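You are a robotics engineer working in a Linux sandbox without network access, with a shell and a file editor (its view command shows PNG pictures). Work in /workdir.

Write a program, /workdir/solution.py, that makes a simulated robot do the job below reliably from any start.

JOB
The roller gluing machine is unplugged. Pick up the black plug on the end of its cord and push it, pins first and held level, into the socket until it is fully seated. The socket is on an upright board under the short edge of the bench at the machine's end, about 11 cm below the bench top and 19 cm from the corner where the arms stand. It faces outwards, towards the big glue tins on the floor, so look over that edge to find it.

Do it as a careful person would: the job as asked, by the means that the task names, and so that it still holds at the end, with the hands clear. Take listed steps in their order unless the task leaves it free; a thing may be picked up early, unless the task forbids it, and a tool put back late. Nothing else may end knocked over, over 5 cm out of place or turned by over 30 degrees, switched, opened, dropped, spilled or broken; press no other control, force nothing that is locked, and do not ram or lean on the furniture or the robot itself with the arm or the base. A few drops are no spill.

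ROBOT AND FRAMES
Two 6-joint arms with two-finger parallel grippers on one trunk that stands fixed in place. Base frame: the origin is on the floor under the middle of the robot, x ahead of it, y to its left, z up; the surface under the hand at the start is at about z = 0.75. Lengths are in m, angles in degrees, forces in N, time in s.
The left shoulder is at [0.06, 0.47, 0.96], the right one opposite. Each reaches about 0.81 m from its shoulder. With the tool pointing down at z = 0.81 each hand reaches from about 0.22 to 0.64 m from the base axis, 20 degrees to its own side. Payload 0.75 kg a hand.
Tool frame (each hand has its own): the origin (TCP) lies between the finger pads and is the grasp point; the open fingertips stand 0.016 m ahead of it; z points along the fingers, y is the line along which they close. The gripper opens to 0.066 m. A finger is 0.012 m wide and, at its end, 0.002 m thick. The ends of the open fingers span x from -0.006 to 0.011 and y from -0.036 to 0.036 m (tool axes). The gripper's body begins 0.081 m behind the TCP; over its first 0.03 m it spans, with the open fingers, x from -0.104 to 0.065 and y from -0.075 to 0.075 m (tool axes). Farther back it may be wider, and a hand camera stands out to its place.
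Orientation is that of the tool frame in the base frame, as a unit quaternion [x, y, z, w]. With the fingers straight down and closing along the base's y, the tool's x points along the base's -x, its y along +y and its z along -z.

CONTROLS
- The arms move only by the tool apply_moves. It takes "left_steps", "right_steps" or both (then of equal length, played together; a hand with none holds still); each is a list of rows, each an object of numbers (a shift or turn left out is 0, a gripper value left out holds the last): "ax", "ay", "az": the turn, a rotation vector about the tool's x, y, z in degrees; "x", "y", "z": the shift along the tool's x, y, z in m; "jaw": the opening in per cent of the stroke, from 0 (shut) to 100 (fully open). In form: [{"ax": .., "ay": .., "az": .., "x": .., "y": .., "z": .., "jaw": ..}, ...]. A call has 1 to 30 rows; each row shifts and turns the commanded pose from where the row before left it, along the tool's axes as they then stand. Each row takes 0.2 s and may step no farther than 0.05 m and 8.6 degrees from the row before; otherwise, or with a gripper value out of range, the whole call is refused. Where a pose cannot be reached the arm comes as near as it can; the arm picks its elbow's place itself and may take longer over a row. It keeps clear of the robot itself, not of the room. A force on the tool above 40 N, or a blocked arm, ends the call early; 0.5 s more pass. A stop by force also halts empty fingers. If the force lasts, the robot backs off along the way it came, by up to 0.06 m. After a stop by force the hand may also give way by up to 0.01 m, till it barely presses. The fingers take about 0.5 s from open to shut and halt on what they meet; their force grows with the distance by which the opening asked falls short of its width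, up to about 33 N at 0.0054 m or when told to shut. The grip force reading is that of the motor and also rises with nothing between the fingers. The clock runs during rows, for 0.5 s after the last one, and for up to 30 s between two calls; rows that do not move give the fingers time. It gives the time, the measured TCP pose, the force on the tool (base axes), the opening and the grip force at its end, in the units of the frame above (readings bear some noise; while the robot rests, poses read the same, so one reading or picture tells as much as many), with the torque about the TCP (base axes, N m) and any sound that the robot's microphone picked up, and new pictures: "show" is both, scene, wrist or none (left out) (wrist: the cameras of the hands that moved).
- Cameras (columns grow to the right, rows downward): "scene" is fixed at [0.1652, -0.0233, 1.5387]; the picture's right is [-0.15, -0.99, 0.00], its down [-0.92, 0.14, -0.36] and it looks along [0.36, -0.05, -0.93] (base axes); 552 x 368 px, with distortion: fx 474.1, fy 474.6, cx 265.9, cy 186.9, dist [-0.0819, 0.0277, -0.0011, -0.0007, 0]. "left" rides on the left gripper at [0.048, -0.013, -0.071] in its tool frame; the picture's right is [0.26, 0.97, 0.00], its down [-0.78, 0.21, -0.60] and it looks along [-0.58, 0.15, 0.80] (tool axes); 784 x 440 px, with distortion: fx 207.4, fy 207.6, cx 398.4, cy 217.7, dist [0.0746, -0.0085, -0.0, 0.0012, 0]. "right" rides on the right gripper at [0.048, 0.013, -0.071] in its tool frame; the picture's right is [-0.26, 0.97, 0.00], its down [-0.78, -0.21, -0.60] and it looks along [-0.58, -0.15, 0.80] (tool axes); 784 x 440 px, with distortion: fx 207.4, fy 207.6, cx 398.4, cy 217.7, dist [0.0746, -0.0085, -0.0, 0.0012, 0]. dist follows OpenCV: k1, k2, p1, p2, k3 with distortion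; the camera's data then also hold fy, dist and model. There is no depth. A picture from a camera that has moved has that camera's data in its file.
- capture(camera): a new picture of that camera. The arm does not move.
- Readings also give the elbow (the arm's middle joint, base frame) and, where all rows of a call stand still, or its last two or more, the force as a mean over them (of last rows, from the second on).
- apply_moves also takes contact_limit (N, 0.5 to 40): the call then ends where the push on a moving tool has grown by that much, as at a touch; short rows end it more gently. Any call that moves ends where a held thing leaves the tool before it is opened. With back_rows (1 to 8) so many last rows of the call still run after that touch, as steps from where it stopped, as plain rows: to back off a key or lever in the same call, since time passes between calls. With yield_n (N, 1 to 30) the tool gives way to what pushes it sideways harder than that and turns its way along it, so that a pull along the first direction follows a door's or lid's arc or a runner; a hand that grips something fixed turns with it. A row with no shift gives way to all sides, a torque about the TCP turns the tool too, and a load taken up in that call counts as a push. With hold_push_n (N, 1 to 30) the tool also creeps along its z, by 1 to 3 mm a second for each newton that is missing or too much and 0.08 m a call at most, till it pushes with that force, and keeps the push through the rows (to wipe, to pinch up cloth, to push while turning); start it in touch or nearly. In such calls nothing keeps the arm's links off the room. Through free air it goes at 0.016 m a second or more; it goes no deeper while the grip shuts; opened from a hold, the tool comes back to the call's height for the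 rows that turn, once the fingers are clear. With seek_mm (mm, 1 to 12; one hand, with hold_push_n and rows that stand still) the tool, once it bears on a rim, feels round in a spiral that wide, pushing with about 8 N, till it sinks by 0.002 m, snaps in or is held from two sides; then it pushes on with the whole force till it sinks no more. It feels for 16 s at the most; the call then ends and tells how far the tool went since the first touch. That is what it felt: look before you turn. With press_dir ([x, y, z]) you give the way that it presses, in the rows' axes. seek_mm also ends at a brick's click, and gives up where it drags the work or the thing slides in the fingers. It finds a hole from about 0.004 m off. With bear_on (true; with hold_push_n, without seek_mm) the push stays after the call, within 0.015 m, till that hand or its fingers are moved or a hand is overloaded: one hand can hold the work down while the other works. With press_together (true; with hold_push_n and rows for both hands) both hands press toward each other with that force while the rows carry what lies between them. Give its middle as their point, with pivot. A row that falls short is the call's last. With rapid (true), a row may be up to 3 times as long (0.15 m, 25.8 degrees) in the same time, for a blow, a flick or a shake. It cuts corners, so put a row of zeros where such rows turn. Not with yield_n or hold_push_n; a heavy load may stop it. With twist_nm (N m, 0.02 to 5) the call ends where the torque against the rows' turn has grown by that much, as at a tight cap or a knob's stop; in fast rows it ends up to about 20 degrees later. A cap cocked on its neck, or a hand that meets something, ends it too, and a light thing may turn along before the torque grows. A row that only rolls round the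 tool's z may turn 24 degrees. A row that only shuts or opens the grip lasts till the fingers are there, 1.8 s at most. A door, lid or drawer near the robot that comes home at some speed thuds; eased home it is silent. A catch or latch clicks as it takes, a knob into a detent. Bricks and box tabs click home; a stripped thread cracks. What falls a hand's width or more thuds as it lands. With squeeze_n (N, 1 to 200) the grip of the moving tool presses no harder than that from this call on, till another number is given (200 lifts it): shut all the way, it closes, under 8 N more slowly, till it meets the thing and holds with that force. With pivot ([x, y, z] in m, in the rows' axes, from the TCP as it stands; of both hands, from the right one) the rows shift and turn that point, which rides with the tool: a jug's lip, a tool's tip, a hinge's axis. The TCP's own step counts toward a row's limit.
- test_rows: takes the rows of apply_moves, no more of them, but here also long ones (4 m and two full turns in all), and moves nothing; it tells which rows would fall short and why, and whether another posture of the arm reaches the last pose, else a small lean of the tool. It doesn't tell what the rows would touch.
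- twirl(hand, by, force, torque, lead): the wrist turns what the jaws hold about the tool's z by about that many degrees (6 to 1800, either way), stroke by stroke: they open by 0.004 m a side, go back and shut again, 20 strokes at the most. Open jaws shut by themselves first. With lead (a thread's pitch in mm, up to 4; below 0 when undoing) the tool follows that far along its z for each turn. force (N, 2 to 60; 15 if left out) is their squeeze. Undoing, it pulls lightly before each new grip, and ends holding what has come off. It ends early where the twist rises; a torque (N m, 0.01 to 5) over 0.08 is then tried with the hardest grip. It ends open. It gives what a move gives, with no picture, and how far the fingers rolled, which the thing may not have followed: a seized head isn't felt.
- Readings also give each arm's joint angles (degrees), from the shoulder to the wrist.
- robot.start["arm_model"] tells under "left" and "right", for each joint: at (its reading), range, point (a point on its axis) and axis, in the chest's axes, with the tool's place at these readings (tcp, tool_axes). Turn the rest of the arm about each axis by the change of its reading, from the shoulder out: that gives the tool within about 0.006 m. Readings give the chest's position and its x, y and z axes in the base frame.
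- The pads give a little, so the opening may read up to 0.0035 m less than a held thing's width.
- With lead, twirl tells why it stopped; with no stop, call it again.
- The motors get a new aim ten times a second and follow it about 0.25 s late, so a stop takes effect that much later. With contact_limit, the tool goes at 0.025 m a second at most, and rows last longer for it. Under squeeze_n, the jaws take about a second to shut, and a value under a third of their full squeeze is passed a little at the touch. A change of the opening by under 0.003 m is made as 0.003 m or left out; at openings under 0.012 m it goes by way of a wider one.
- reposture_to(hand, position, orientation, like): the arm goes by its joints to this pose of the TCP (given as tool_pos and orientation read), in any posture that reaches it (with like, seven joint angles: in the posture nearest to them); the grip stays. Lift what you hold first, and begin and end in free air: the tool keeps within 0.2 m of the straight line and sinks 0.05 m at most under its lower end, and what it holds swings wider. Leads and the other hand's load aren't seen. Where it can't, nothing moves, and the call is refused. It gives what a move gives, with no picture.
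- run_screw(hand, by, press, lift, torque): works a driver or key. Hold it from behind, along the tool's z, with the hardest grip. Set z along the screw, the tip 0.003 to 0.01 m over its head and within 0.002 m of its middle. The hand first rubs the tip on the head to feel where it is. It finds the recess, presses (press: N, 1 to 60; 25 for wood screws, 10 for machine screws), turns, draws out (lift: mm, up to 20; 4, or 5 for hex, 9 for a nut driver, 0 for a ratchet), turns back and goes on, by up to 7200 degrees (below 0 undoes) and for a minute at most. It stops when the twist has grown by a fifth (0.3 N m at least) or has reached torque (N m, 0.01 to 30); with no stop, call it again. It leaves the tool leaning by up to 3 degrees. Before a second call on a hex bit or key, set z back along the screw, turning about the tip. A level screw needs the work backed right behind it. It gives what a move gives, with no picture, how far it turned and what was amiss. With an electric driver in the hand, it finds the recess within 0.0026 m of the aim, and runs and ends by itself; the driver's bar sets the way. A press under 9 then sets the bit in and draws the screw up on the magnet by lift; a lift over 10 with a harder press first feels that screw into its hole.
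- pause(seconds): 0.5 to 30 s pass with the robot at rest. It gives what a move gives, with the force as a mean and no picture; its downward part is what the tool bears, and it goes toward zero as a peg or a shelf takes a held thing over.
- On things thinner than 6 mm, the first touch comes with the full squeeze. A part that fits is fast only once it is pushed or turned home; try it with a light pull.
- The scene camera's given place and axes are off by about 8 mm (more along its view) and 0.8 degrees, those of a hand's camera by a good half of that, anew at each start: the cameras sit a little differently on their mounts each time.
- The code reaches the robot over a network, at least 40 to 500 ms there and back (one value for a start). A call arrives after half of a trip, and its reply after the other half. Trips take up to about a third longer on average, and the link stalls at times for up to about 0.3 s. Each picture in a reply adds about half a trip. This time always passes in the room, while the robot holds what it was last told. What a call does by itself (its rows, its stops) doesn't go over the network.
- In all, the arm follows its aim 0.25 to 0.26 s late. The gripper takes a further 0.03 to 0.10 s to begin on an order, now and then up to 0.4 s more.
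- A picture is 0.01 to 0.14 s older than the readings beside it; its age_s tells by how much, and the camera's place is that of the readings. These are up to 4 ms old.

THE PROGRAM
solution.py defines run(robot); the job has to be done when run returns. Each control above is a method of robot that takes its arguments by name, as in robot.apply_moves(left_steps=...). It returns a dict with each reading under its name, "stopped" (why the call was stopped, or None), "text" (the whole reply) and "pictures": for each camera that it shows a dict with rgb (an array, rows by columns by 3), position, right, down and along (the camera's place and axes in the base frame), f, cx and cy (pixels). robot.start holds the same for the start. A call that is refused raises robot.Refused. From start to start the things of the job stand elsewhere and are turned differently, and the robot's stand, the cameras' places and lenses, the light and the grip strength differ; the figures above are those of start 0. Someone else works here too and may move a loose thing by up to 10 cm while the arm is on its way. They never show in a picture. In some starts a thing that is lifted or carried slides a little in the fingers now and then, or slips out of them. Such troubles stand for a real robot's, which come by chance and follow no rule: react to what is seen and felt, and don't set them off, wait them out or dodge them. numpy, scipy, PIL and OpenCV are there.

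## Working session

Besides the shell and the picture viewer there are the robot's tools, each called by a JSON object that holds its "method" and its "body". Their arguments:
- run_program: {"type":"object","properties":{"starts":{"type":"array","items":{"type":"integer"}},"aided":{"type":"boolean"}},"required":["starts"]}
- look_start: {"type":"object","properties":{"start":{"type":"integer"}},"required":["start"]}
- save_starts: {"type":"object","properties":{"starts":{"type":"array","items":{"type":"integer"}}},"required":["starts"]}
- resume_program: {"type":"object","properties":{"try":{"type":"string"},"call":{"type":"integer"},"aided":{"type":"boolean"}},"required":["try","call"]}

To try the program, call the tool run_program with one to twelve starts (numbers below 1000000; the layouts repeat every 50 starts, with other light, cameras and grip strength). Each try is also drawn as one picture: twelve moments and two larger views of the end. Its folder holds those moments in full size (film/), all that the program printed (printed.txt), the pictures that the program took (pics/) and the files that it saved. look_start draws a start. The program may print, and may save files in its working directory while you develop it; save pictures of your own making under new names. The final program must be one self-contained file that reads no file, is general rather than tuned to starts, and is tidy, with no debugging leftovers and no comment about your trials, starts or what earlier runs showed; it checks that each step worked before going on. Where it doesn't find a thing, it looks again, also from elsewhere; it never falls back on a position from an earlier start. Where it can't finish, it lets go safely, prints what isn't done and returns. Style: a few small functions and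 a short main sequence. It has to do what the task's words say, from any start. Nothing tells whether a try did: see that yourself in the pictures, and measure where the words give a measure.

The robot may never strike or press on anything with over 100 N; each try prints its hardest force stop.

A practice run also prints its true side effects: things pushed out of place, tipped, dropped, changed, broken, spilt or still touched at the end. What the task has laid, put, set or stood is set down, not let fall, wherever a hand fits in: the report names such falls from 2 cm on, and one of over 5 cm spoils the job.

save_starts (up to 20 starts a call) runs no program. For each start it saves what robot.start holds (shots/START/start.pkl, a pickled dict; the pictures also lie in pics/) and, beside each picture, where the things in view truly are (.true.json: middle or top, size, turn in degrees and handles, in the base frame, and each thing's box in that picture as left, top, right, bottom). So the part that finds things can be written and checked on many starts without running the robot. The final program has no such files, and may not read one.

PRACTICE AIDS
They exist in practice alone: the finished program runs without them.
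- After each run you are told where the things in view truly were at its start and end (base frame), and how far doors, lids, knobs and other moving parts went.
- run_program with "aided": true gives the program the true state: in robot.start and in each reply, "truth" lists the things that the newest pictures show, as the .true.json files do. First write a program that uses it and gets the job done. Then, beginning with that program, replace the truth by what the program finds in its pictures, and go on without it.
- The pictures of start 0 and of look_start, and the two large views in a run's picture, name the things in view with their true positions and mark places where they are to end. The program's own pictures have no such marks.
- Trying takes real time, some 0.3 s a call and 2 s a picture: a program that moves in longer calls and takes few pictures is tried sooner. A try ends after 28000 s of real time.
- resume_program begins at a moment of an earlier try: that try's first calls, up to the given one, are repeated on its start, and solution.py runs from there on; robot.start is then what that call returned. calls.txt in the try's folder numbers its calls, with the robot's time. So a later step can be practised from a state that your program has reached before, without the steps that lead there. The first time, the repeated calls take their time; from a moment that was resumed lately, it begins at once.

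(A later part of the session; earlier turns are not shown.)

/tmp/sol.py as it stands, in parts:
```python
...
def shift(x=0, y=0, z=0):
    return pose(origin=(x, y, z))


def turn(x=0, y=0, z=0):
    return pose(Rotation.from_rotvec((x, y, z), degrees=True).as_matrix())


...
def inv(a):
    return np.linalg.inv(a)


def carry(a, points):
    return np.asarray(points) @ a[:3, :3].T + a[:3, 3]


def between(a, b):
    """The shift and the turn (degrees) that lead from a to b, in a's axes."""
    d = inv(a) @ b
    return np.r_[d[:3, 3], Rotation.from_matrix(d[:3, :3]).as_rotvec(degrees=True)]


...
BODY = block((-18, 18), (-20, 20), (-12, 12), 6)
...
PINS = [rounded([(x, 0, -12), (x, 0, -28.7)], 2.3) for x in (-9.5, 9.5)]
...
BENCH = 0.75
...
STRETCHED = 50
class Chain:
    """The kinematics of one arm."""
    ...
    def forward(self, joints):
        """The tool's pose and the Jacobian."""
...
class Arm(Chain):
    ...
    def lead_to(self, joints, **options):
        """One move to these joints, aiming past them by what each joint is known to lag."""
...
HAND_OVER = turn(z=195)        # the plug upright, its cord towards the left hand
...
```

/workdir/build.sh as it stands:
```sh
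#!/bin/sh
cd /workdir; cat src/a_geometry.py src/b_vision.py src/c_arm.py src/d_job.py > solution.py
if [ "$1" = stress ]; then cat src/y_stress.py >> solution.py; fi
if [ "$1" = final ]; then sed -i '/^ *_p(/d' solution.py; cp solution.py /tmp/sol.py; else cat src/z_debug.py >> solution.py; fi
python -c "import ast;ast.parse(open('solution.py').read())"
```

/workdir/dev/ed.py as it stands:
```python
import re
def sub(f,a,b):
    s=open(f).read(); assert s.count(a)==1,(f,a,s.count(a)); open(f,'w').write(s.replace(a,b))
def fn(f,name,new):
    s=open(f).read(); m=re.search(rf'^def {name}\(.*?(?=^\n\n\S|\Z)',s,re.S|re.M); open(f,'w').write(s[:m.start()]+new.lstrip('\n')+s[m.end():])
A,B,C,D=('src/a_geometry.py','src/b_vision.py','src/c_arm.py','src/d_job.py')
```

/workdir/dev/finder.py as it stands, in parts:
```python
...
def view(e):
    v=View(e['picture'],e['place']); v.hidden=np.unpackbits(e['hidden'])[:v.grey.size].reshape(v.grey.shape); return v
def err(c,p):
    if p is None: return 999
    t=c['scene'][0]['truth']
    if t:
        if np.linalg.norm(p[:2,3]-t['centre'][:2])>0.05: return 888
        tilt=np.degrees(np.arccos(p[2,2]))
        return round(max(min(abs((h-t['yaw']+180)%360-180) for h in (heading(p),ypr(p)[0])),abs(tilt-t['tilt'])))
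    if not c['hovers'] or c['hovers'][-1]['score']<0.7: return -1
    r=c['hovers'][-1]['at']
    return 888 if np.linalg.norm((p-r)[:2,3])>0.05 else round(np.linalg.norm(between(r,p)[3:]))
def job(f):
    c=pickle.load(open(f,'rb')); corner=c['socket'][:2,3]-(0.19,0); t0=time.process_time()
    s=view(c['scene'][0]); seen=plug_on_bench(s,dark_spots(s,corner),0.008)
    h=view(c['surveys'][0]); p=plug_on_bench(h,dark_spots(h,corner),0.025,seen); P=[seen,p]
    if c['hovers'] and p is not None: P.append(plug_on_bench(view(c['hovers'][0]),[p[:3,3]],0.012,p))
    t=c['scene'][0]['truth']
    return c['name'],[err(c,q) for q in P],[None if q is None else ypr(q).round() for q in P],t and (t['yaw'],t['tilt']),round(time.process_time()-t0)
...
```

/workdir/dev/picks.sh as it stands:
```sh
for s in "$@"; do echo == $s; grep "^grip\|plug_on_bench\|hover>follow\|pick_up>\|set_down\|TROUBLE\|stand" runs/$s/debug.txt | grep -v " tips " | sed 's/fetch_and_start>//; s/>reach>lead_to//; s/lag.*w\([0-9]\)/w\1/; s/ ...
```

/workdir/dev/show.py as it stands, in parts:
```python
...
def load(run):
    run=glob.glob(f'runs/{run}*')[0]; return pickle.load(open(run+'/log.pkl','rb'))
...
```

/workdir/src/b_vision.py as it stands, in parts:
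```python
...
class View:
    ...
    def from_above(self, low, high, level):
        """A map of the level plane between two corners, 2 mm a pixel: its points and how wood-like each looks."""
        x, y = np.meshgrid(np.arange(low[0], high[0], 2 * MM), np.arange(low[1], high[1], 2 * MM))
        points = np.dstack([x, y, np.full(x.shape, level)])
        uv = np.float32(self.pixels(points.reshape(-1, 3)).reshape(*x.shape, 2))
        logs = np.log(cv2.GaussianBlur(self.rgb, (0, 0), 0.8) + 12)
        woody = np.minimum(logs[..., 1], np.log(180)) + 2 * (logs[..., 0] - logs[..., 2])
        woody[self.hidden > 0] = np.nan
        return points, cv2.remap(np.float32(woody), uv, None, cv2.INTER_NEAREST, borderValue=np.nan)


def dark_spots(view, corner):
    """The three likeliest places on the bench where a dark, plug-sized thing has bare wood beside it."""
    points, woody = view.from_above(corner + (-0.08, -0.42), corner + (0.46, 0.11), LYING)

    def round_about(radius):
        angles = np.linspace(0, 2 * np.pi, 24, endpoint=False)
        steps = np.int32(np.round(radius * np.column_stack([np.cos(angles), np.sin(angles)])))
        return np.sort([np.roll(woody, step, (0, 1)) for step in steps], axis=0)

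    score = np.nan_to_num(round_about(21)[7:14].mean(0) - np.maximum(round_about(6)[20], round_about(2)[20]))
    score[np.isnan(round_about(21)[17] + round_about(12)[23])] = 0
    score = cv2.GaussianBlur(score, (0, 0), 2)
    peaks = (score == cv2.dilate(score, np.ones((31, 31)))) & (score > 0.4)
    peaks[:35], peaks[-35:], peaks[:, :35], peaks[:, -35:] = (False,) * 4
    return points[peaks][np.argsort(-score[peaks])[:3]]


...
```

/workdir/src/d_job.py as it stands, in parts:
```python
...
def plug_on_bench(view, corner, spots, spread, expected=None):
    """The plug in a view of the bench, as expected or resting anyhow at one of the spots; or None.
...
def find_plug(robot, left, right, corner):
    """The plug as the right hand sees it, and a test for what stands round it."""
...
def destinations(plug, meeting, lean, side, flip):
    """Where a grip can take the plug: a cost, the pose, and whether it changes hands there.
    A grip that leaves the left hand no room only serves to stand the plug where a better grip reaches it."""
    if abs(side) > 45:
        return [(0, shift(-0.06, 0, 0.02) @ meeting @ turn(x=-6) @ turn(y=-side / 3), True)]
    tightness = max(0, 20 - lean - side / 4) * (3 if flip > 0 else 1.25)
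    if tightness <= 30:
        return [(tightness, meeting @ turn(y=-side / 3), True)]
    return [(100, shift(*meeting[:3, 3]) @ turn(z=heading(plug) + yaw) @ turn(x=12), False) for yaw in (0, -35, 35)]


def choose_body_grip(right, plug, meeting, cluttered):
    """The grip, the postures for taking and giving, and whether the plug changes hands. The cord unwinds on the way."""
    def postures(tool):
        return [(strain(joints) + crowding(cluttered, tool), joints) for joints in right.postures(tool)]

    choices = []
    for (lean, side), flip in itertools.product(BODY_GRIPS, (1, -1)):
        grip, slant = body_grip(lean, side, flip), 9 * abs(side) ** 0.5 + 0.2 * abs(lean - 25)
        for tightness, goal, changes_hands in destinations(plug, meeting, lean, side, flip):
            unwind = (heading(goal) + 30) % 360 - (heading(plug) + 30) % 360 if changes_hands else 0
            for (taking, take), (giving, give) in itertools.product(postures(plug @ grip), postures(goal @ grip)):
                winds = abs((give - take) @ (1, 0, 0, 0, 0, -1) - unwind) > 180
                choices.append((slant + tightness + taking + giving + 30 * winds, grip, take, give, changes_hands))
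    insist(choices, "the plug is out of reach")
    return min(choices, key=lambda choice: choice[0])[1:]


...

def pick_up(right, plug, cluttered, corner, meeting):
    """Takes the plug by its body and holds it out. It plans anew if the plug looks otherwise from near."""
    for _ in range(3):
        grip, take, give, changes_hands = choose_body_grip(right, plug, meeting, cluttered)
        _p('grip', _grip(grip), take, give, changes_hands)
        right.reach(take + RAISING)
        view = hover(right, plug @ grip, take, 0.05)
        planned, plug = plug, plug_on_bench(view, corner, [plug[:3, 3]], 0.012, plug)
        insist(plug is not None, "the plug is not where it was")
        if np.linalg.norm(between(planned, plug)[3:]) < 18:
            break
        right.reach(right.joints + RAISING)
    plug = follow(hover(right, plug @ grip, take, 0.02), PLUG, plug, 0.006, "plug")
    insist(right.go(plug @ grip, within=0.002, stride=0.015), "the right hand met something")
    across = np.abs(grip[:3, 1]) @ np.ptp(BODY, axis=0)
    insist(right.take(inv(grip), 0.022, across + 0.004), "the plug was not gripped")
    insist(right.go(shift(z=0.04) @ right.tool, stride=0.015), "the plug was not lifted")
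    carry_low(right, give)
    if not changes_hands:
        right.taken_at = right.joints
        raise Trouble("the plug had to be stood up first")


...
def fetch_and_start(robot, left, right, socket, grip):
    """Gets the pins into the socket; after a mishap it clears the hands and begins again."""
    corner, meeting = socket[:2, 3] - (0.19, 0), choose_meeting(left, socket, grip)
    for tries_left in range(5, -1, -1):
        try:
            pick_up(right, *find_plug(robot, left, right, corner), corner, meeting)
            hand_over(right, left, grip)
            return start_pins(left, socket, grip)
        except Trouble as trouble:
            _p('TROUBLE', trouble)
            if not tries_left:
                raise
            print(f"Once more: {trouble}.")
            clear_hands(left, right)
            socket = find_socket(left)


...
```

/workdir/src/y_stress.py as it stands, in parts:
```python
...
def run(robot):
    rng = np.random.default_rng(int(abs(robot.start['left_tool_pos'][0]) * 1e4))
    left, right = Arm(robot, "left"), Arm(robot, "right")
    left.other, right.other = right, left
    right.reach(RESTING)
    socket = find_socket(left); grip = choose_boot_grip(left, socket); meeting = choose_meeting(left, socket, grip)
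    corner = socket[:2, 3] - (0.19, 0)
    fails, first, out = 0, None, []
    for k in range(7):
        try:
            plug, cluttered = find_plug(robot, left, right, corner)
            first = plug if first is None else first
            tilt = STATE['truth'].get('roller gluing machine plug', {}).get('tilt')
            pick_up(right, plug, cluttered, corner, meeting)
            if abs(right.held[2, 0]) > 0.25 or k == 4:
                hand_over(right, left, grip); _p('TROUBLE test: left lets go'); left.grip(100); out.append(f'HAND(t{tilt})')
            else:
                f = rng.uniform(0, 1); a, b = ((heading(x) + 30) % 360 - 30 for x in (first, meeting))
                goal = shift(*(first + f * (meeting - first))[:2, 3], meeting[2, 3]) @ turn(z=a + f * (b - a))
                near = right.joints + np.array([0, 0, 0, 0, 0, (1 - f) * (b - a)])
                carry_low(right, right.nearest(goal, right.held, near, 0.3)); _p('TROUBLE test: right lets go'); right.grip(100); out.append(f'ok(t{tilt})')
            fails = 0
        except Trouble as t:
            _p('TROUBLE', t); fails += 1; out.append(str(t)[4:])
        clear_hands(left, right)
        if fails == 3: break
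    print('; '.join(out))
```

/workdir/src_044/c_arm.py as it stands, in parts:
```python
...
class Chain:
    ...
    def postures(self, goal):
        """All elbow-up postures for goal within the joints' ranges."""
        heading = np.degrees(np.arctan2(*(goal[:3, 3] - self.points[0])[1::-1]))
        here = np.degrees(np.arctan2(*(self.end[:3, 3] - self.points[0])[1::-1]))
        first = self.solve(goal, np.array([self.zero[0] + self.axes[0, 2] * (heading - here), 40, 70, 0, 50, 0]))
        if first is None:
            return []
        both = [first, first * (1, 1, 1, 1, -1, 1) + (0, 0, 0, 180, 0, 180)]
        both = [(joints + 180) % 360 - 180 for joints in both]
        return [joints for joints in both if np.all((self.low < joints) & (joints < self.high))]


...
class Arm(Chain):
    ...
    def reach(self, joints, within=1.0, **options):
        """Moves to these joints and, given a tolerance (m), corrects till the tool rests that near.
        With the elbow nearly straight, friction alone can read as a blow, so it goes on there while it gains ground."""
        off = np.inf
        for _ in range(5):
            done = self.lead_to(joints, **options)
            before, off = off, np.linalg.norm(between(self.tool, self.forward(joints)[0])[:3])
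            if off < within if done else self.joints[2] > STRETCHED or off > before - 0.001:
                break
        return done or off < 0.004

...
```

View /tmp/a.png

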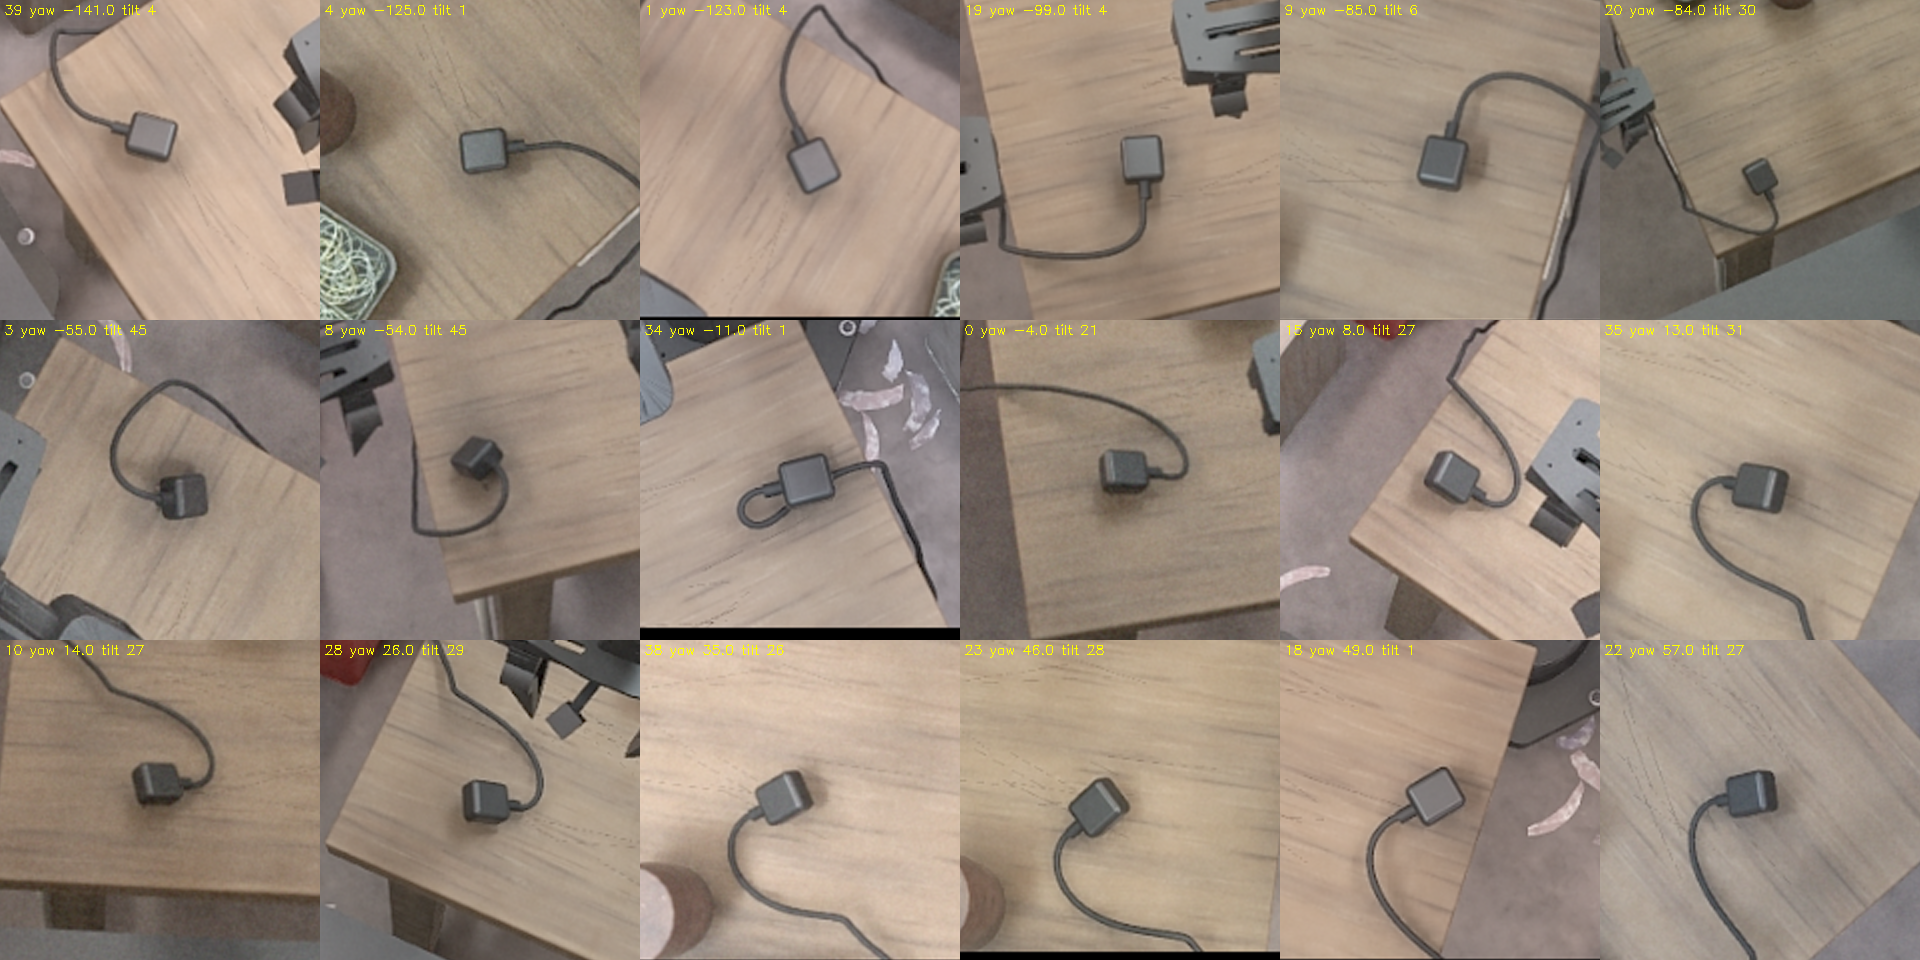

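```bash
cd /workdir && cat dev/sweep2.py; diff <(cat src/a_geometry.py src/b_vision.py src/c_arm.py src/d_job.py) solution.py | head -40
```

```text
import pickle,sys,time,numpy as np
src=open('/tmp/sol.py').read().replace("return min(choices, key=lambda choice: choice[0])[1:]","return min(choices, key=lambda choice: choice[0])"); exec(src)
from multiprocessing import Pool
st=pickle.load(open('shots/0/start.pkl','rb')); R=Chain(st,'right')
def job(a):
    sock,xy,yaw=a; out=[]; meeting=shift(sock[0]-0.06,sock[1]-0.1,0.82)@HAND_OVER; t=time.time()
    for tilt,roll in ((0,0),(27,0),(-45,0),(22,30),(22,-30),(18,48),(18,-48),(3,68),(3,-68)):
        plug=turn(z=yaw)@turn(x=tilt)@turn(y=roll); plug=shift(*xy,BENCH-carry(plug,np.vstack([BODY]+PINS))[:,2].min())@plug
        try:
            c,g,take,give,room=choose_body_grip(R,plug,meeting,lambda p:np.zeros(len(p))); z=g[:3,2]
            out.append(f'{c:4.0f} l{np.degrees(np.arcsin(-z[1])):3.0f} s{np.degrees(np.arctan2(-z[0], -z[2]))+.01:3.0f}{"R" if room else "-"}')
        except Trouble: out.append('OUT'.ljust(15))
    return f'{xy} {yaw:5d} '+' |'.join(out)+f' {(time.time()-t)/9:.1f}s'
with Pool(2) as P:
    for l in P.imap(job,[(s,xy,yaw) for s,xy in (((0.48,-0.002),(0.44,-0.1)),((0.53,0.048),(0.598,0.02)),((0.48,0.048),(0.5,-0.03))) for yaw in range(-180,180,45)]): print(l,flush=True)
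912a913,987
> 
> 
> def run(robot):
>     global destinations
>     left, right = Arm(robot, "left"), Arm(robot, "right")
>     left.other, right.other = right, left
>     right.reach(RESTING)
>     socket = find_socket(left); grip = choose_boot_grip(left, socket); meeting = choose_meeting(left, socket, grip)
>     corner = socket[:2, 3] - (0.19, 0); out = []
>     for dx, dy, yaw in ((0, 0, -110), (0, 0, -20), (-0.05, 0, -150), (0, 0, 15), (0, -0.06, -60), (-0.04, -0.05, -110), (0, -0.06, -20), (0, 0, None)):
>         def destinations(plug, meeting, lean, side, flip):
>             return [(0, shift(dx, dy) @ shift(*meeting[:3, 3]) @ turn(z=yaw) @ turn(x=12), False)]
>         try:
>             plug, cluttered = find_plug(robot, left, right, corner)
>             t = STATE['truth']['roller gluing machine plug']; out.append(f"{_ypr(plug).round()} T{t['yaw']:.0f}/{t['tilt']} | {dx},{dy},{yaw}:")
>             if yaw is None: break
>             pick_up(right, plug, cluttered, corner, meeting)
>         except Trouble as t:
>             _p('TROUBLE', t)
>             if 'stood' not in str(t): out.append(str(t))
>         clear_hands(left, right)
>     print(*out)
> 
> 
> # ======== DEBUG (not part of the final program)
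> import pickle, sys, time, traceback
> np.set_printoptions(precision=1, suppress=True, linewidth=220)
> _F = open('debug.txt', 'w')
> def _p(*a): print(*a, file=_F, flush=True)
> LOG = []; STATE = dict(calls=0, truth={}, n=0, t=0)
> def _ypr(T): return np.round(Rotation.from_matrix(T[:3,:3]).as_euler('ZXY',degrees=True),1)
> def _grip(g):
>     z = g[:3, 2]; return f"lean {np.degrees(np.arcsin(-z[1])):.0f} side {np.degrees(np.arctan2(-z[0], -z[2])):.0f} flip {np.sign(g[1, 0]):.0f}"
> def _tr():
>     t = STATE['truth'].get('roller gluing machine plug')
>     return '' if t is None else f"T{np.round(np.array(t['centre'])*1000)} y{t['yaw']} t{t['tilt']}"
> def _depth():
>     t, s = STATE['truth'].get('roller gluing machine plug'), STATE['truth'].get('socket')
>     return '' if not (t and s) else f"T{(t['centre'][1]-s['centre'][1])*1000-33:.0f}/{t['tilt']}"
```

```bash
cd /workdir && grep -n -B3 -A5 '!!.*force' runs/046_start30/debug.txt | sed 's/fetch_and_start>//; s/>reach>lead_to//; s/  */ /g' | cut -c1-260
```

```text
171- c133 pick_up>go right p[378.1 -6.8 780.1] q[ 59.1 67.3 31.8 -10.2 91.2 -57.6] lag[ 0.3 -0.4 1. 0.4 -0.7 0.1] w66.0 F[-19.2 -33. 3. ] {'stride': 0.015}
172- c134 pick_up>take>grip right p[378.2 -6.5 780.1] q[ 59.2 67.3 31.9 -10.5 91.1 -57.5] lag[ 0.2 -0.4 0.9 0.6 -0.6 0. ] w35.2 F[5.4 7.7 4.2] {'jaw': 0, 'rest': 2}
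173- c135 pick_up>go right p[376.9 -11. 806.6] q[ 59.2 65.3 30.9 -10.8 95.2 -58.2] lag[ 0.2 -2.3 -0.8 0.3 0.3 -0.2] w35.2 F[ 2.9 3.5 -9.2] {'stride': 0.015}
174: !! 136 pick_up>carry_low>drive stopped in row 3 (right hand): the force on the tool passed its limit at 40 N (the readings are from after the stop); the commanded pose is now the measured one None []
175- c136 pick_up>carry_low right p[378.8 -10.6 816.5] q[ 58.1 62.1 34.8 -7.9 92.5 -60.6] lag[0. 0. 0. 0. 0. 0.] w35.2 F[-20.3 -29.4 -1.1] {'stride': 0.02}
176: !! 137 pick_up>carry_low>drive stopped in row 3 (right hand): the force on the tool passed its limit at 40 N (the readings are from after the stop); the commanded pose is now the measured one None []
177- c137 pick_up>carry_low right p[380.8 -17.3 807.2] q[ 55.7 59.2 42. -2.8 86.9 -63.8] lag[0. 0. 0. 0. 0. 0.] w35.2 F[-19. -27.8 -0.9] {'stride': 0.02}
178-TROUBLE the plug left the right hand
179- c138 clear_hands>grip left p[330.3 448.2 997.7] q[ 3.9 -15.7 118.7 1. 76.2 3.3] lag[ 0. 0. -0. -0. -0. 0.] w29.9 F[-2.1 -0.9 -2.3] {'jaw': 45, 'rest': 2}
180- c139 clear_hands>go left p[ 329.6 447.9 1044.8] q[ 4. -18.4 112. 1. 83.7 3.3] lag[ 0.1 -1.2 -0.7 -0. 0.4 0. ] w29.9 F[ 2.2 1.4 -10. ] {'stride': 0.015}
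181- c140 clear_hands left p[ 304.5 449.8 1100.6] q[ 3.9 -30.6 111.9 1.1 84.2 3.2] lag[ 0.1 -0.8 -0.5 -0.1 -0.1 0.1] w29.9 F[ 2.5 -1. -8.7] 
```

```bash
cd /workdir && cp -r src src_047 && python - <<'E'
exec(open('dev/ed.py').read())
fn(A,'heading','''
def heading(a, near):
    """The direction of the pose's x axis, counted so that it lies within half a turn of near."""
    return (np.degrees(np.arctan2(a[1, 0], a[0, 0])) - near + 180) % 360 + near - 180
''')
sub(B,'''        woody = np.minimum(logs[..., 1], np.log(180)) + 2 * (logs[..., 0] - logs[..., 2])
        woody[self.hidden > 0] = np.nan
        return points, cv2.remap(np.float32(woody),''','''        gaudy = np.minimum(logs[..., 1], np.log(180)) + 2 * np.abs(logs[..., 0] - logs[..., 2] + 0.15)
        gaudy[self.hidden > 0] = np.nan
        return points, cv2.remap(np.float32(gaudy),''')
sub(B,"its points and how wood-like each looks.","its points and how far each is from black.")
sub(B,"points, woody = view.from_above","points, gaudy = view.from_above")
sub(B,"np.roll(woody,","np.roll(gaudy,")
sub(C,'''        heading = np.degrees(np.arctan2(*(goal[:3, 3] - self.points[0])[1::-1]))
        here = np.degrees(np.arctan2(*(self.end[:3, 3] - self.points[0])[1::-1]))
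''','''        here, there = (np.degrees(np.arctan2(*(at[:3, 3] - self.points[0])[1::-1])) for at in (self.end, goal))
''')
sub(C,"(heading - here)","(there - here)")
sub(C,'''        off = np.inf
        for _ in range(5):
            done = self.lead_to(joints, **options)
            before, off = off, np.linalg.norm(between(self.tool, self.forward(joints)[0])[:3])
            if off < within if done else self.joints[2] > STRETCHED or off > before - 0.001:
''','''        to_go = np.inf
        for _ in range(5):
            done = self.lead_to(joints, **options)
            off = np.linalg.norm(between(self.tool, self.forward(joints)[0])[:3])
            before, to_go = to_go, np.abs(joints - self.joints)[:3].sum()
            if off < within if done else self.joints[2] > STRETCHED or to_go > before - 0.5:
''')
sub(D,'''    return [(100, shift(*meeting[:3, 3]) @ turn(z=heading(plug) + yaw) @ turn(x=12), False) for yaw in (0, -35, 35)]''',
'''    return [(cost, shift(*meeting[:3, 3]) @ turn(z=heading(plug, 0) + yaw) @ turn(x=12), False)
            for yaw, cost in ((40, 100), (70, 105), (0, 150), (-40, 170))]''')
sub(D,"def choose_body_grip(right, plug, meeting, cluttered):","def choose_body_grip(right, plug, cluttered, meeting, wound):")
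sub(D,"            unwind = (heading(goal) + 30) % 360 - (heading(plug) + 30) % 360 if changes_hands else 0\n","            unwind = heading(goal, wound) - heading(plug, wound)\n")
sub(D,"choices.append((slant + tightness + taking + giving + 30 * winds, grip, take, give, changes_hands))","choices.append((slant + tightness + taking + giving + 90 * winds, grip, take, give, changes_hands))")
sub(D,"def pick_up(right, plug, cluttered, corner, meeting):","def pick_up(right, plug, cluttered, corner, meeting, wound):")
sub(D,"choose_body_grip(right, plug, meeting, cluttered)\n","choose_body_grip(right, plug, cluttered, meeting, wound)\n")
sub(D,'''            pick_up(right, *find_plug(robot, left, right, corner), corner, meeting)
''','''            plug, cluttered = find_plug(robot, left, right, corner)
            wound = (heading(plug, wound) + heading(meeting, wound)) / 2
            pick_up(right, plug, cluttered, corner, meeting, wound)
''')
sub(D,'''    for tries_left in range(5, -1, -1):
''','''    wound = 150        # within half a turn of this heading, the plug turns without putting a loop in its cord
    for tries_left in range(5, -1, -1):
''')
s=open('src/y_stress.py').read()
s=s.replace("pick_up(right, plug, cluttered, corner, meeting)","wound = (heading(first, 150) + 195) / 2; pick_up(right, plug, cluttered, corner, meeting, wound)").replace("((heading(x) + 30) % 360 - 30 for x","(heading(x, 150) for x")
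open('src/y_stress.py','w').write(s)
s=open('dev/finder.py').read()
s=s.replace("plug_on_bench(s,","plug_on_bench(s,corner,").replace("plug_on_bench(h,","plug_on_bench(h,corner,").replace("[0]),[p[:3,3]]","[0]),corner,[p[:3,3]]").replace("heading(p)","heading(p,0)")
open('dev/finder.py','w').write(s)
E
./build.sh final; cat dev/sweep.py; (time python dev/finder.py 0) 2>&1 | cut -c1-220 | tail -50
```

```text
import sys,numpy as np
sys.path.insert(0,'/tmp'); from sol import *
from scipy.spatial import cKDTree
np.set_printoptions(precision=1,suppress=True,linewidth=200)
def fill(P,n=4000):
    rng=np.random.default_rng(0); w=rng.dirichlet(np.full(len(P),0.15),n); return np.vstack([P,w@P])
def sdf(p):  # plug body, own frame
    q=np.abs(p)-np.array([12,14,6])*MM; return np.linalg.norm(np.maximum(q,0),axis=1)+np.minimum(q.max(1),0)-0.006
def sdb(p):
    return np.hypot(np.hypot(p[:,0],p[:,2])-0,np.maximum(0,np.abs(p[:,1]+0.04)-0.02))-0.0055
for g in ((50,30),(46,35),(42,40)):
    G=boot_grip(*g); T=aim(G[:3,2],(0,1,1))@shift(0.002,0,-0.016)
    print(g,'closing axis',T[:3,1])
    for k in (6,10,14,18,22):
        out=[]
        for w in (66,56,46,36,26,16,6):
            P=carry(shift(z=0.012+k*MM)@T,np.vstack([fill(f) for f in fingers(w*MM,16,-30)]))
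            out.append(min(sdf(P).min(),sdb(P).min())/MM)
        print('  gap',k,np.array(out))
Still running in the background as job /tmp/bash_jobs.1000/44bc9d22d62e (pid 6146).
```

```bash
tail -n +19 /tmp/bash_jobs.1000/44bc9d22d62e/stdout | sed 's/array//g; s/  */ /g'
```

```text
 print(' gap',k,np.(out))
037_start79_4 [28, 2, 1] [([115., -37., -4.]), ([115., 7., 0.]), ([115., 8., 1.])] (115.0, 9) 8
040_start206_4 [33, 3, 4] [([99., 17., 28.]), ([104., 0., 3.]), ([104., -1., 4.])] (101.0, 0) 8
040_start207_4 [23, 8, 7] [([152., 28., 5.]), ([156., 12., 4.]), ([158., 11., 0.])] (151.0, 5) 8
041_start214_4 [33, 0, 1] [([88., 19., 25.]), ([95., -3., 1.]), ([95., -3., 1.])] None 7
041_start220_163 [999, 999] [None, None] None 7
041_start220_177 [999, 999] [None, None] None 5
041_start220_4 [26, 4, 1] [([-83., 0., 0.]), ([-89., 30., 2.]), ([-87., 27., -0.])] None 10
041_start224_4 [44, 2, 1] [([ 90., -42., 7.]), ([97., 2., 1.]), ([96., -1., -0.])] None 8
042_start205_4 [28, 3, 1] [([167., 20., -23.]), ([159., -2., -2.]), ([161., -2., -4.])] None 12
042_start209_4 [35, 7, 1] [([-83., 26., -26.]), ([-83., -3., 1.]), ([-85., 3., 2.])] None 11
042_start220_4 [177, 14, 7] [([ 96., -41., -2.]), ([-89., 30., -7.]), ([-87., 26., -1.])] None 10
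044_start34_4 [29, 16, 3] [([-14., 18., 25.]), ([-5., 5., 16.]), ([-8., -3., -2.])] (-11.0, 1) 12
044_start37_4 [30, 11, 5] [([120., 15., -28.]), ([116., 5., -11.]), ([115., 2., -6.])] (119.0, 1) 10
046_start20_45 [170, 150, 4] [([115., -49., -4.]), ([78., 34., 29.]), ([-90., -41., -22.])] (-72.0, 42) 9
046_start20_56 [171, 7, 3] [([120., -47., -0.]), ([-62., -46., -3.]), ([-84., -40., -19.])] (-69.0, 42) 10
046_start20_66 [6, 174, 5] [([-74., 24., -2.]), ([105., -37., 1.]), ([-74., 25., -2.])] (-69.0, 30) 11
046_start33_25 [20, 3, 3] [([166., 16., -30.]), ([163., 12., -0.]), ([163., 11., 0.])] (166.0, 13) 10
046_start37_4 [30, 11, 6] [([120., 14., -28.]), ([115., 5., -11.]), ([115., 2., -6.])] (119.0, 1) 9
047_start3_14 [179, 1, 1] [([104., -50., 2.]), ([-80., -45., -4.]), ([-77., -46., -3.])] (-77.0, 45) 17
047_start8_25 [169, 999] [([-28., 18., -46.]), None] (146.0, 180) 7
047_start8_34 [179, 174, 173] [([-37., -1., 0.]), ([-27., -2., -6.]), ([-28., -2., -7.])] (146.0, 180) 8
047_start8_43 [178, 173, 175] [([-38., -2., 0.]), ([-28., -4., -7.]), ([-28., -1., -5.])] (146.0, 180) 10
047_start8_52 [179, 174, 999] [([-37., -1., 0.]), ([-28., -3., -7.]), None] (146.0, 180) 10
047_start8_61 [179, 173, 174] [([-37., -1., 0.]), ([-28., -3., -6.]), ([-27., 2., -6.])] (146.0, 180) 12
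047_start8_72 [179, 174] [([-38., -1., 0.]), ([-28., -4., -5.])] (146.0, 180) 10
0 116 median 5.0 >18: 24
1 116 median 3.0 >18: 10
2 110 median 2.0 >18: 4
time 9.966101694915254

real	9m56.547s
user	19m32.373s
sys	0m4.638s
```

```bash
cd /workdir && cat > dev/sweep3.py <<'E'
import pickle,sys,time,glob,numpy as np
src=open('/tmp/sol.py').read().replace("return min(choices, key=lambda choice: choice[0])[1:]","return min(choices, key=lambda choice: choice[0])").replace("90 * winds, grip, take, give, changes_hands)","W * winds, grip, take, give, changes_hands,winds)"); exec(src)
from multiprocessing import Pool
st=pickle.load(open('shots/0/start.pkl','rb')); R=Chain(st,'right')
def job(a):
    global W
    sock,xy,yaw=a; out=[]; meeting=shift(sock[0]-0.06,sock[1]-0.1,0.82)@HAND_OVER; t=time.time()
    for tilt in (0,25,-45):
      for W in (30,90):
        plug=turn(z=yaw)@turn(x=tilt); plug=shift(*xy,BENCH-carry(plug,np.vstack([BODY]+PINS))[:,2].min())@plug
        try:
            c,g,take,give,room,w=choose_body_grip(R,plug,lambda p:np.zeros(len(p)),meeting,(yaw+195)/2); z=g[:3,2]
            out.append(f'{c:4.0f} l{np.degrees(np.arcsin(-z[1])):3.0f} s{np.degrees(np.arctan2(-z[0], -z[2]))+.01:3.0f}{"R" if room else "-"}{"W" if w else " "}'+('    ' if room else f'{heading(R.forward(give)[0]@inv(g),yaw)-yaw:4.0f}'))
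        except Trouble: out.append('OUT'.ljust(15))
    return f'{xy[0]} {yaw:4d} '+'|'.join(out)
with Pool(2) as P:
    for l in P.imap(job,[(s,xy,yaw) for s,xy in (((0.48,-0.002),(0.42,-0.1)),((0.53,0.048),(0.52,-0.02))) for yaw in range(-20,390,25)]): print(l,flush=True)
E
python dev/sweep3.py
```

```text
0.42  -20    2 l 20 s  0R     |   2 l 20 s  0R     |   1 l 20 s  0R     |   1 l 20 s  0R     | 111 l-30 s  0-   40| 111 l-30 s  0-   40
0.42    5    1 l 20 s  0R     |   1 l 20 s  0R     |   1 l 20 s  0R     |   1 l 20 s  0R     | 111 l-30 s  0-   40| 111 l-30 s  0-   40
0.42   30    1 l 20 s  0R     |   1 l 20 s  0R     |   1 l 20 s  0R     |   1 l 20 s  0R     | 112 l-30 s  0-   40| 112 l-30 s  0-   40
0.42   55    1 l 20 s  0R     |   1 l 20 s  0R     |   1 l 20 s  0R     |   1 l 20 s  0R     | 132 l 10 s  0R     | 132 l 10 s  0R     
0.42   80    1 l 20 s  0R     |   1 l 20 s  0R     |   1 l 20 s  0R     |   1 l 20 s  0R     | 132 l 10 s  0R     | 132 l 10 s  0R     
0.42  105    1 l 20 s  0R     |   1 l 20 s  0R     |   1 l 20 s  0R     |   1 l 20 s  0R     | 132 l 10 s  0R     | 132 l 10 s  0R     
0.42  130    1 l 20 s  0R     |   1 l 20 s  0R     |   1 l 20 s  0R     |   1 l 20 s  0R     | 119 l-30 s  0-   70| 119 l-30 s  0-   70
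0.42  155    1 l 20 s  0R     |   1 l 20 s  0R     |   1 l 20 s  0R     |   1 l 20 s  0R     | 116 l-30 s  0-   70| 116 l-30 s  0-   70
0.42  180    1 l 20 s  0R     |   1 l 20 s  0R     |   1 l 20 s  0R     |   1 l 20 s  0R     | 111 l-30 s  0-   40| 111 l-30 s  0-   40
0.42  205    1 l 20 s  0R     |   1 l 20 s  0R     |   1 l 20 s  0R     |   1 l 20 s  0R     | 111 l-30 s  0-   40| 111 l-30 s  0-   40
0.42  230    1 l 20 s  0R     |   1 l 20 s  0R     |   1 l 20 s  0R     |   1 l 20 s  0R     | 111 l-30 s  0-   40| 111 l-30 s  0-   40
0.42  255    1 l 20 s  0R     |   1 l 20 s  0R     |   1 l 20 s  0R     |   1 l 20 s  0R     | 111 l-30 s  0-   40| 111 l-30 s  0-   40
0.42  280    1 l 20 s  0R     |   1 l 20 s  0R     |   1 l 20 s  0R     |   1 l 20 s  0R     | 116 l-30 s  0-   70| 116 l-30 s  0-   70
0.42  305    7 l 20 s  0R     |   7 l 20 s  0R     |   1 l 20 s  0R     |   1 l 20 s  0R     | 111 l-30 s  0-   40| 111 l-30 s  0-   40
0.42  330    7 l 20 s  0R     |   7 l 20 s  0R     |   1 l 20 s  0R     |   1 l 20 s  0R     | 111 l-30 s  0-   40| 111 l-30 s  0-   40
0.42  355    1 l 20 s  0R     |   1 l 20 s  0R     |   1 l 20 s  0R     |   1 l 20 s  0R     | 111 l-30 s  0-   40| 111 l-30 s  0-   40
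0.42  380    1 l 20 s  0R     |   1 l 20 s  0R     |   1 l 20 s  0R     |   1 l 20 s  0R     | 111 l-30 s  0-   40| 111 l-30 s  0-   40
0.52  -20  111 l-30 s  0-   40| 111 l-30 s  0-   40|  44 l 10 s  0R     |  44 l 10 s  0R     | 250 l-60 s  0-   40| 250 l-60 s  0-   40
0.52    5  137 l-30 s  0-   40| 137 l-30 s  0-   40|  74 l -0 s  0RW    | 115 l -0 s  0-   40| 326 l-60 s-12-   -0| 326 l-60 s-12-   -0
0.52   30  114 l 20 s-25RW    | 148 l 10 s-25-   40|  50 l 30 s-25R     |  50 l 30 s-25R     | 313 l-30 s-25-   40| 313 l-30 s-25-   40
0.52   55   47 l 20 s-12R     |  47 l 20 s-12R     |  49 l 45 s-25R     |  49 l 45 s-25R     | 276 l-30 s-12-    0| 276 l-30 s-12-    0
0.52   80    4 l 30 s  0R     |   4 l 30 s  0R     |  30 l 60 s  0R     |  30 l 60 s  0R     | 132 l 10 s  0R     | 132 l 10 s  0R     
0.52  105    1 l 30 s  0R     |   1 l 30 s  0R     |   5 l 45 s  0R     |   5 l 45 s  0R     | 132 l 10 s  0R     | 132 l 10 s  0R     
0.52  130    1 l 20 s  0R     |   1 l 20 s  0R     |   4 l 45 s  0R     |   4 l 45 s  0R     | 139 l 10 s  0R     | 139 l 10 s  0R     
0.52  155    1 l 20 s  0R     |   1 l 20 s  0R     |   4 l 45 s  0R     |   4 l 45 s  0R     | 121 l -0 s  0R     | 121 l -0 s  0R     
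0.52  180    1 l 30 s  0R     |   1 l 30 s  0R     |   9 l 45 s  0R     |   9 l 45 s  0R     | 121 l -0 s  0R     | 121 l -0 s  0R     
0.52  205   32 l 30 s 12R     |  32 l 30 s 12R     |  41 l 45 s 12R     |  41 l 45 s 12R     | 163 l 10 s 12R     | 163 l 10 s 12R     
0.52  230   46 l 20 s 25R     |  46 l 20 s 25R     |  46 l 20 s 25R     |  46 l 20 s 25R     | 308 l-30 s 25-   40| 308 l-30 s 25-   40
0.52  255   65 l 10 s 25R     |  65 l 10 s 25R     |  45 l 10 s 12R     |  45 l 10 s 12R     | 351 l-45 s 25-   70| 351 l-45 s 25-   70
0.52  280  116 l-30 s  0-   70| 116 l-30 s  0-   70|  32 l -0 s  0R     |  32 l -0 s  0R     | 267 l-60 s 12-   40| 267 l-60 s 12-   40
0.52  305  111 l-30 s  0-   40| 111 l-30 s  0-   40|  31 l 10 s  0R     |  31 l 10 s  0R     | 185 l-60 s  0-   40| 185 l-60 s  0-   40
0.52  330  111 l-30 s  0-   40| 111 l-30 s  0-   40|  32 l -0 s  0R     |  32 l -0 s  0R     | 193 l-60 s  0-   40| 193 l-60 s  0-   40
0.52  355  111 l-30 s  0-   40| 111 l-30 s  0-   40|  34 l -0 s  0R     |  34 l -0 s  0R     | 268 l-60 s-12-   40| 268 l-60 s-12-   40
0.52  380  150 l 10 s-25-   40| 150 l 10 s-25-   40|  54 l 30 s-25R     |  54 l 30 s-25R     | 333 l-30 s-25-   40| 333 l-30 s-25-   40
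```

```bash
cd /workdir && python - <<'E'
exec(open('dev/ed.py').read())
fn(D,'destinations','''
def destinations(plug, meeting, lean, side, flip):
    """Where a grip can take the plug: a cost, the pose, and whether it changes hands there.
    A grip that leaves the left hand no room only serves to stand the plug where a better grip reaches it.
    If its cord has tipped it on to its nose, it is also turned, so that the cord bears down instead."""
    if abs(side) > 45:
        return [(0, shift(-0.06, 0, 0.02) @ meeting @ turn(x=-6) @ turn(y=-side / 3), True)]
    tightness = max(0, 20 - lean - side / 4) * (3 if flip > 0 else 1.25)
    if tightness <= 30:
        return [(tightness, meeting @ turn(y=-side / 3), True)]
    upright = shift(*meeting[:3, 3]) @ turn(z=heading(plug, 0) + (45 if plug[2, 1] < -0.5 else 10))
    return [(100 + abs(yaw), upright @ turn(z=yaw) @ turn(x=12), False) for yaw in (0, 25, -40, -75)]
''')
E
./build.sh
```

```text
(no output)
```

{"method": "run_program", "body": {"starts": [3,8,30,33,34,37]}}

```text
start 3: the program ran to its end; ended at 492 s after 191 calls; force stops 0; side effects: none; picture: runs/048_start3/film.png
truly, at the start (base frame, m): roller gluing machine plug middle [0.443, -0.06, 0.766], turned -55.0 degrees; socket middle [0.48, -0.002, 0.64], turned -180.0 degrees; wooden mallet middle [0.744, -0.316, 0.804], turned 151.0 degrees; roller gluing machine cord middle [0.576, 0.002, 0.661]; tangle of rubber bands middle [0.665, -0.12, 0.769], turned 105.0 degrees
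truly, at the end (base frame, m): roller gluing machine plug middle [0.447, -0.064, 0.766], turned -59.0 degrees; socket middle [0.48, -0.002, 0.64], turned -180.0 degrees; white work tray middle [0.615, -0.385, 0.765], turned 90.0 degrees; batch card middle [0.602, -0.57, 0.759], turned 99.0 degrees; glued block of batch cards middle [0.598, -0.575, 0.755], turned 92.0 degrees; wooden mallet middle [0.744, -0.316, 0.804], turned 151.0 degrees; rubber stamp middle [0.595, -0.7, 0.79], turned 90.0 degrees
Once more: the plug left the right hand.
Once more: the plug had to be stood up first.
Once more: the plug left the right hand.
Once more: the plug is not where it should be.
Once more: the boot was not gripped.
The plug is not seated: the plug left the right hand.

start 8: the program ran to its end; ended at 370 s after 176 calls; force stops 0; side effects: none; picture: runs/048_start8/film.png
truly, at the start (base frame, m): roller gluing machine plug middle [0.396, -0.041, 0.766], turned -54.0 degrees; socket middle [0.48, -0.002, 0.64], turned -180.0 degrees; roller gluing machine cord middle [0.558, 0.003, 0.661]; wooden mallet middle [0.744, -0.316, 0.804], turned 151.0 degrees; tangle of rubber bands middle [0.665, -0.12, 0.769], turned 105.0 degrees
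truly, at the end (base frame, m): roller gluing machine plug middle [0.48, 0.012, 0.64], turned 1.0 degrees; socket middle [0.48, -0.002, 0.64], turned -180.0 degrees; roller gluing machine cord middle [0.6, 0.013, 0.706]; tangle of rubber bands middle [0.665, -0.12, 0.769], turned 105.0 degrees; tangle of rubber bands middle [0.723, -0.105, 0.769], turned 105.0 degrees; white work tray middle [0.615, -0.385, 0.765], turned 90.0 degrees; batch card middle [0.602, -0.57, 0.759], turned 99.0 degrees; glued block of batch cards middle [0.598, -0.575, 0.755], turned 92.0 degrees; wooden mallet middle [0.744, -0.316, 0.804], turned 151.0 degrees; tangle of rubber bands middle [0.687, -0.204, 0.769], turned 105.0 degrees; rubber band tin middle [0.716, -0.195, 0.769], turned 105.0 degrees; rubber stamp middle [0.595, -0.7, 0.79], turned 90.0 degrees; tangle of rubber bands middle [0.745, -0.187, 0.769], turned 105.0 degrees
Once more: the plug had to be stood up first.
Once more: the plug left the right hand.
Once more: the plug is out of reach.
The plug is seated in the socket.

start 30: the program ran to its end; ended at 140 s after 91 calls; force stops 0; side effects: none; picture: runs/048_start30/film.png
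truly, at the start (base frame, m): roller gluing machine plug middle [0.395, -0.012, 0.766], turned -153.0 degrees; socket middle [0.48, -0.002, 0.64], turned -180.0 degrees; wooden mallet middle [0.744, -0.316, 0.804], turned 151.0 degrees; white work tray middle [0.615, -0.385, 0.765], turned 90.0 degrees; tangle of rubber bands middle [0.687, -0.204, 0.769], turned 105.0 degrees; tangle of rubber bands middle [0.665, -0.12, 0.769], turned 105.0 degrees; tangle of rubber bands middle [0.709, -0.285, 0.769], turned 105.0 degrees; rubber band tin middle [0.716, -0.195, 0.769], turned 105.0 degrees; tangle of rubber bands middle [0.745, -0.187, 0.769], turned 105.0 degrees; tangle of rubber bands middle [0.723, -0.105, 0.769], turned 105.0 degrees; tangle of rubber bands middle [0.767, -0.269, 0.769], turned 105.0 degrees; glue pot lid middle [0.77, -0.409, 0.834], turned 90.0 degrees; yellow glue pot middle [0.77, -0.409, 0.793], turned 90.0 degrees; yellow pull ring middle [0.721, -0.459, 0.752], turned 98.0 degrees; batch card middle [0.602, -0.57, 0.759], turned 99.0 degrees; glued block of batch cards middle [0.598, -0.575, 0.755], turned 92.0 degrees
truly, at the end (base frame, m): roller gluing machine plug middle [0.48, 0.012, 0.64], turned 0.0 degrees; socket middle [0.48, -0.002, 0.64], turned -180.0 degrees; roller gluing machine cord middle [0.67, 0.002, 0.574]; tangle of rubber bands middle [0.665, -0.12, 0.769], turned 105.0 degrees; tangle of rubber bands middle [0.723, -0.105, 0.769], turned 105.0 degrees; white work tray middle [0.615, -0.385, 0.765], turned 90.0 degrees; batch card middle [0.602, -0.57, 0.759], turned 99.0 degrees; glued block of batch cards middle [0.598, -0.575, 0.755], turned 92.0 degrees; tangle of rubber bands middle [0.687, -0.204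, 0.769], turned 105.0 degrees; rubber band tin middle [0.716, -0.195, 0.769], turned 105.0 degrees; wooden mallet middle [0.744, -0.316, 0.804], turned 151.0 degrees; rubber stamp middle [0.595, -0.7, 0.79], turned 90.0 degrees; tangle of rubber bands middle [0.745, -0.187, 0.769], turned 105.0 degrees
The plug is seated in the socket.

start 33: the program ran to its end; ended at 137 s after 84 calls; force stops 0; side effects: none; picture: runs/048_start33/film.png
truly, at the start (base frame, m): roller gluing machine plug middle [0.407, -0.079, 0.771], turned 175.0 degrees; socket middle [0.53, -0.002, 0.64], turned -180.0 degrees
truly, at the end (base frame, m): roller gluing machine plug middle [0.53, 0.012, 0.64], turned 0.0 degrees; socket middle [0.53, -0.002, 0.64], turned -180.0 degrees; roller gluing machine cord middle [0.726, -0.016, 0.568]; rubber band tin middle [0.766, -0.195, 0.769], turned 105.0 degrees; white work tray middle [0.665, -0.385, 0.765], turned 90.0 degrees; batch card middle [0.652, -0.57, 0.759], turned 99.0 degrees; glued block of batch cards middle [0.648, -0.575, 0.755], turned 92.0 degrees; wooden mallet middle [0.794, -0.316, 0.804], turned 151.0 degrees
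The plug is seated in the socket.

start 34: the program ran to its end; ended at 293 s after 158 calls; force stops 0; side effects: none; picture: runs/048_start34/film.png
truly, at the start (base frame, m): roller gluing machine plug middle [0.436, -0.042, 0.771], turned -11.0 degrees; socket middle [0.48, -0.002, 0.64], turned -180.0 degrees; wooden mallet middle [0.744, -0.316, 0.804], turned 151.0 degrees; tangle of rubber bands middle [0.665, -0.12, 0.769], turned 105.0 degrees
truly, at the end (base frame, m): roller gluing machine plug middle [0.48, 0.012, 0.64], turned 0.0 degrees; socket middle [0.48, -0.002, 0.64], turned -180.0 degrees; roller gluing machine cord middle [0.678, -0.013, 0.556]; white work tray middle [0.615, -0.385, 0.765], turned 90.0 degrees; batch card middle [0.602, -0.57, 0.759], turned 99.0 degrees; glued block of batch cards middle [0.598, -0.575, 0.755], turned 92.0 degrees; wooden mallet middle [0.744, -0.316, 0.804], turned 151.0 degrees; rubber band tin middle [0.716, -0.195, 0.769], turned 105.0 degrees; rubber stamp middle [0.595, -0.7, 0.79], turned 90.0 degrees
Once more: the plug had to be stood up first.
Once more: the plug left the right hand.
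The plug is seated in the socket.

start 37: the program ran to its end; ended at 177 s after 96 calls; force stops 0; side effects: none; picture: runs/048_start37/film.png
truly, at the start (base frame, m): roller gluing machine plug middle [0.582, -0.006, 0.771], turned 119.0 degrees; socket middle [0.53, 0.048, 0.64], turned -180.0 degrees; wooden mallet middle [0.795, -0.266, 0.804], turned 151.0 degrees; white work tray middle [0.665, -0.335, 0.765], turned 90.0 degrees; tangle of rubber bands middle [0.715, -0.07, 0.769], turned 105.0 degrees; tangle of rubber bands middle [0.737, -0.153, 0.769], turned 105.0 degrees; tangle of rubber bands middle [0.759, -0.234, 0.769], turned 105.0 degrees
truly, at the end (base frame, m): roller gluing machine plug middle [0.53, 0.063, 0.64], turned -1.0 degrees; socket middle [0.53, 0.048, 0.64], turned -180.0 degrees; tangle of rubber bands middle [0.715, -0.07, 0.769], turned 105.0 degrees; roller gluing machine cord middle [0.755, 0.035, 0.572]; tangle of rubber bands middle [0.773, -0.055, 0.769], turned 105.0 degrees; batch card middle [0.652, -0.52, 0.759], turned 99.0 degrees; glued block of batch cards middle [0.648, -0.525, 0.755], turned 92.0 degrees; rubber band tin middle [0.766, -0.144, 0.769], turned 105.0 degrees; white work tray middle [0.665, -0.335, 0.765], turned 90.0 degrees; rubber stamp middle [0.645, -0.65, 0.79], turned 90.0 degrees; wooden mallet middle [0.795, -0.266, 0.804], turned 151.0 degrees
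The plug is seated in the socket.
```

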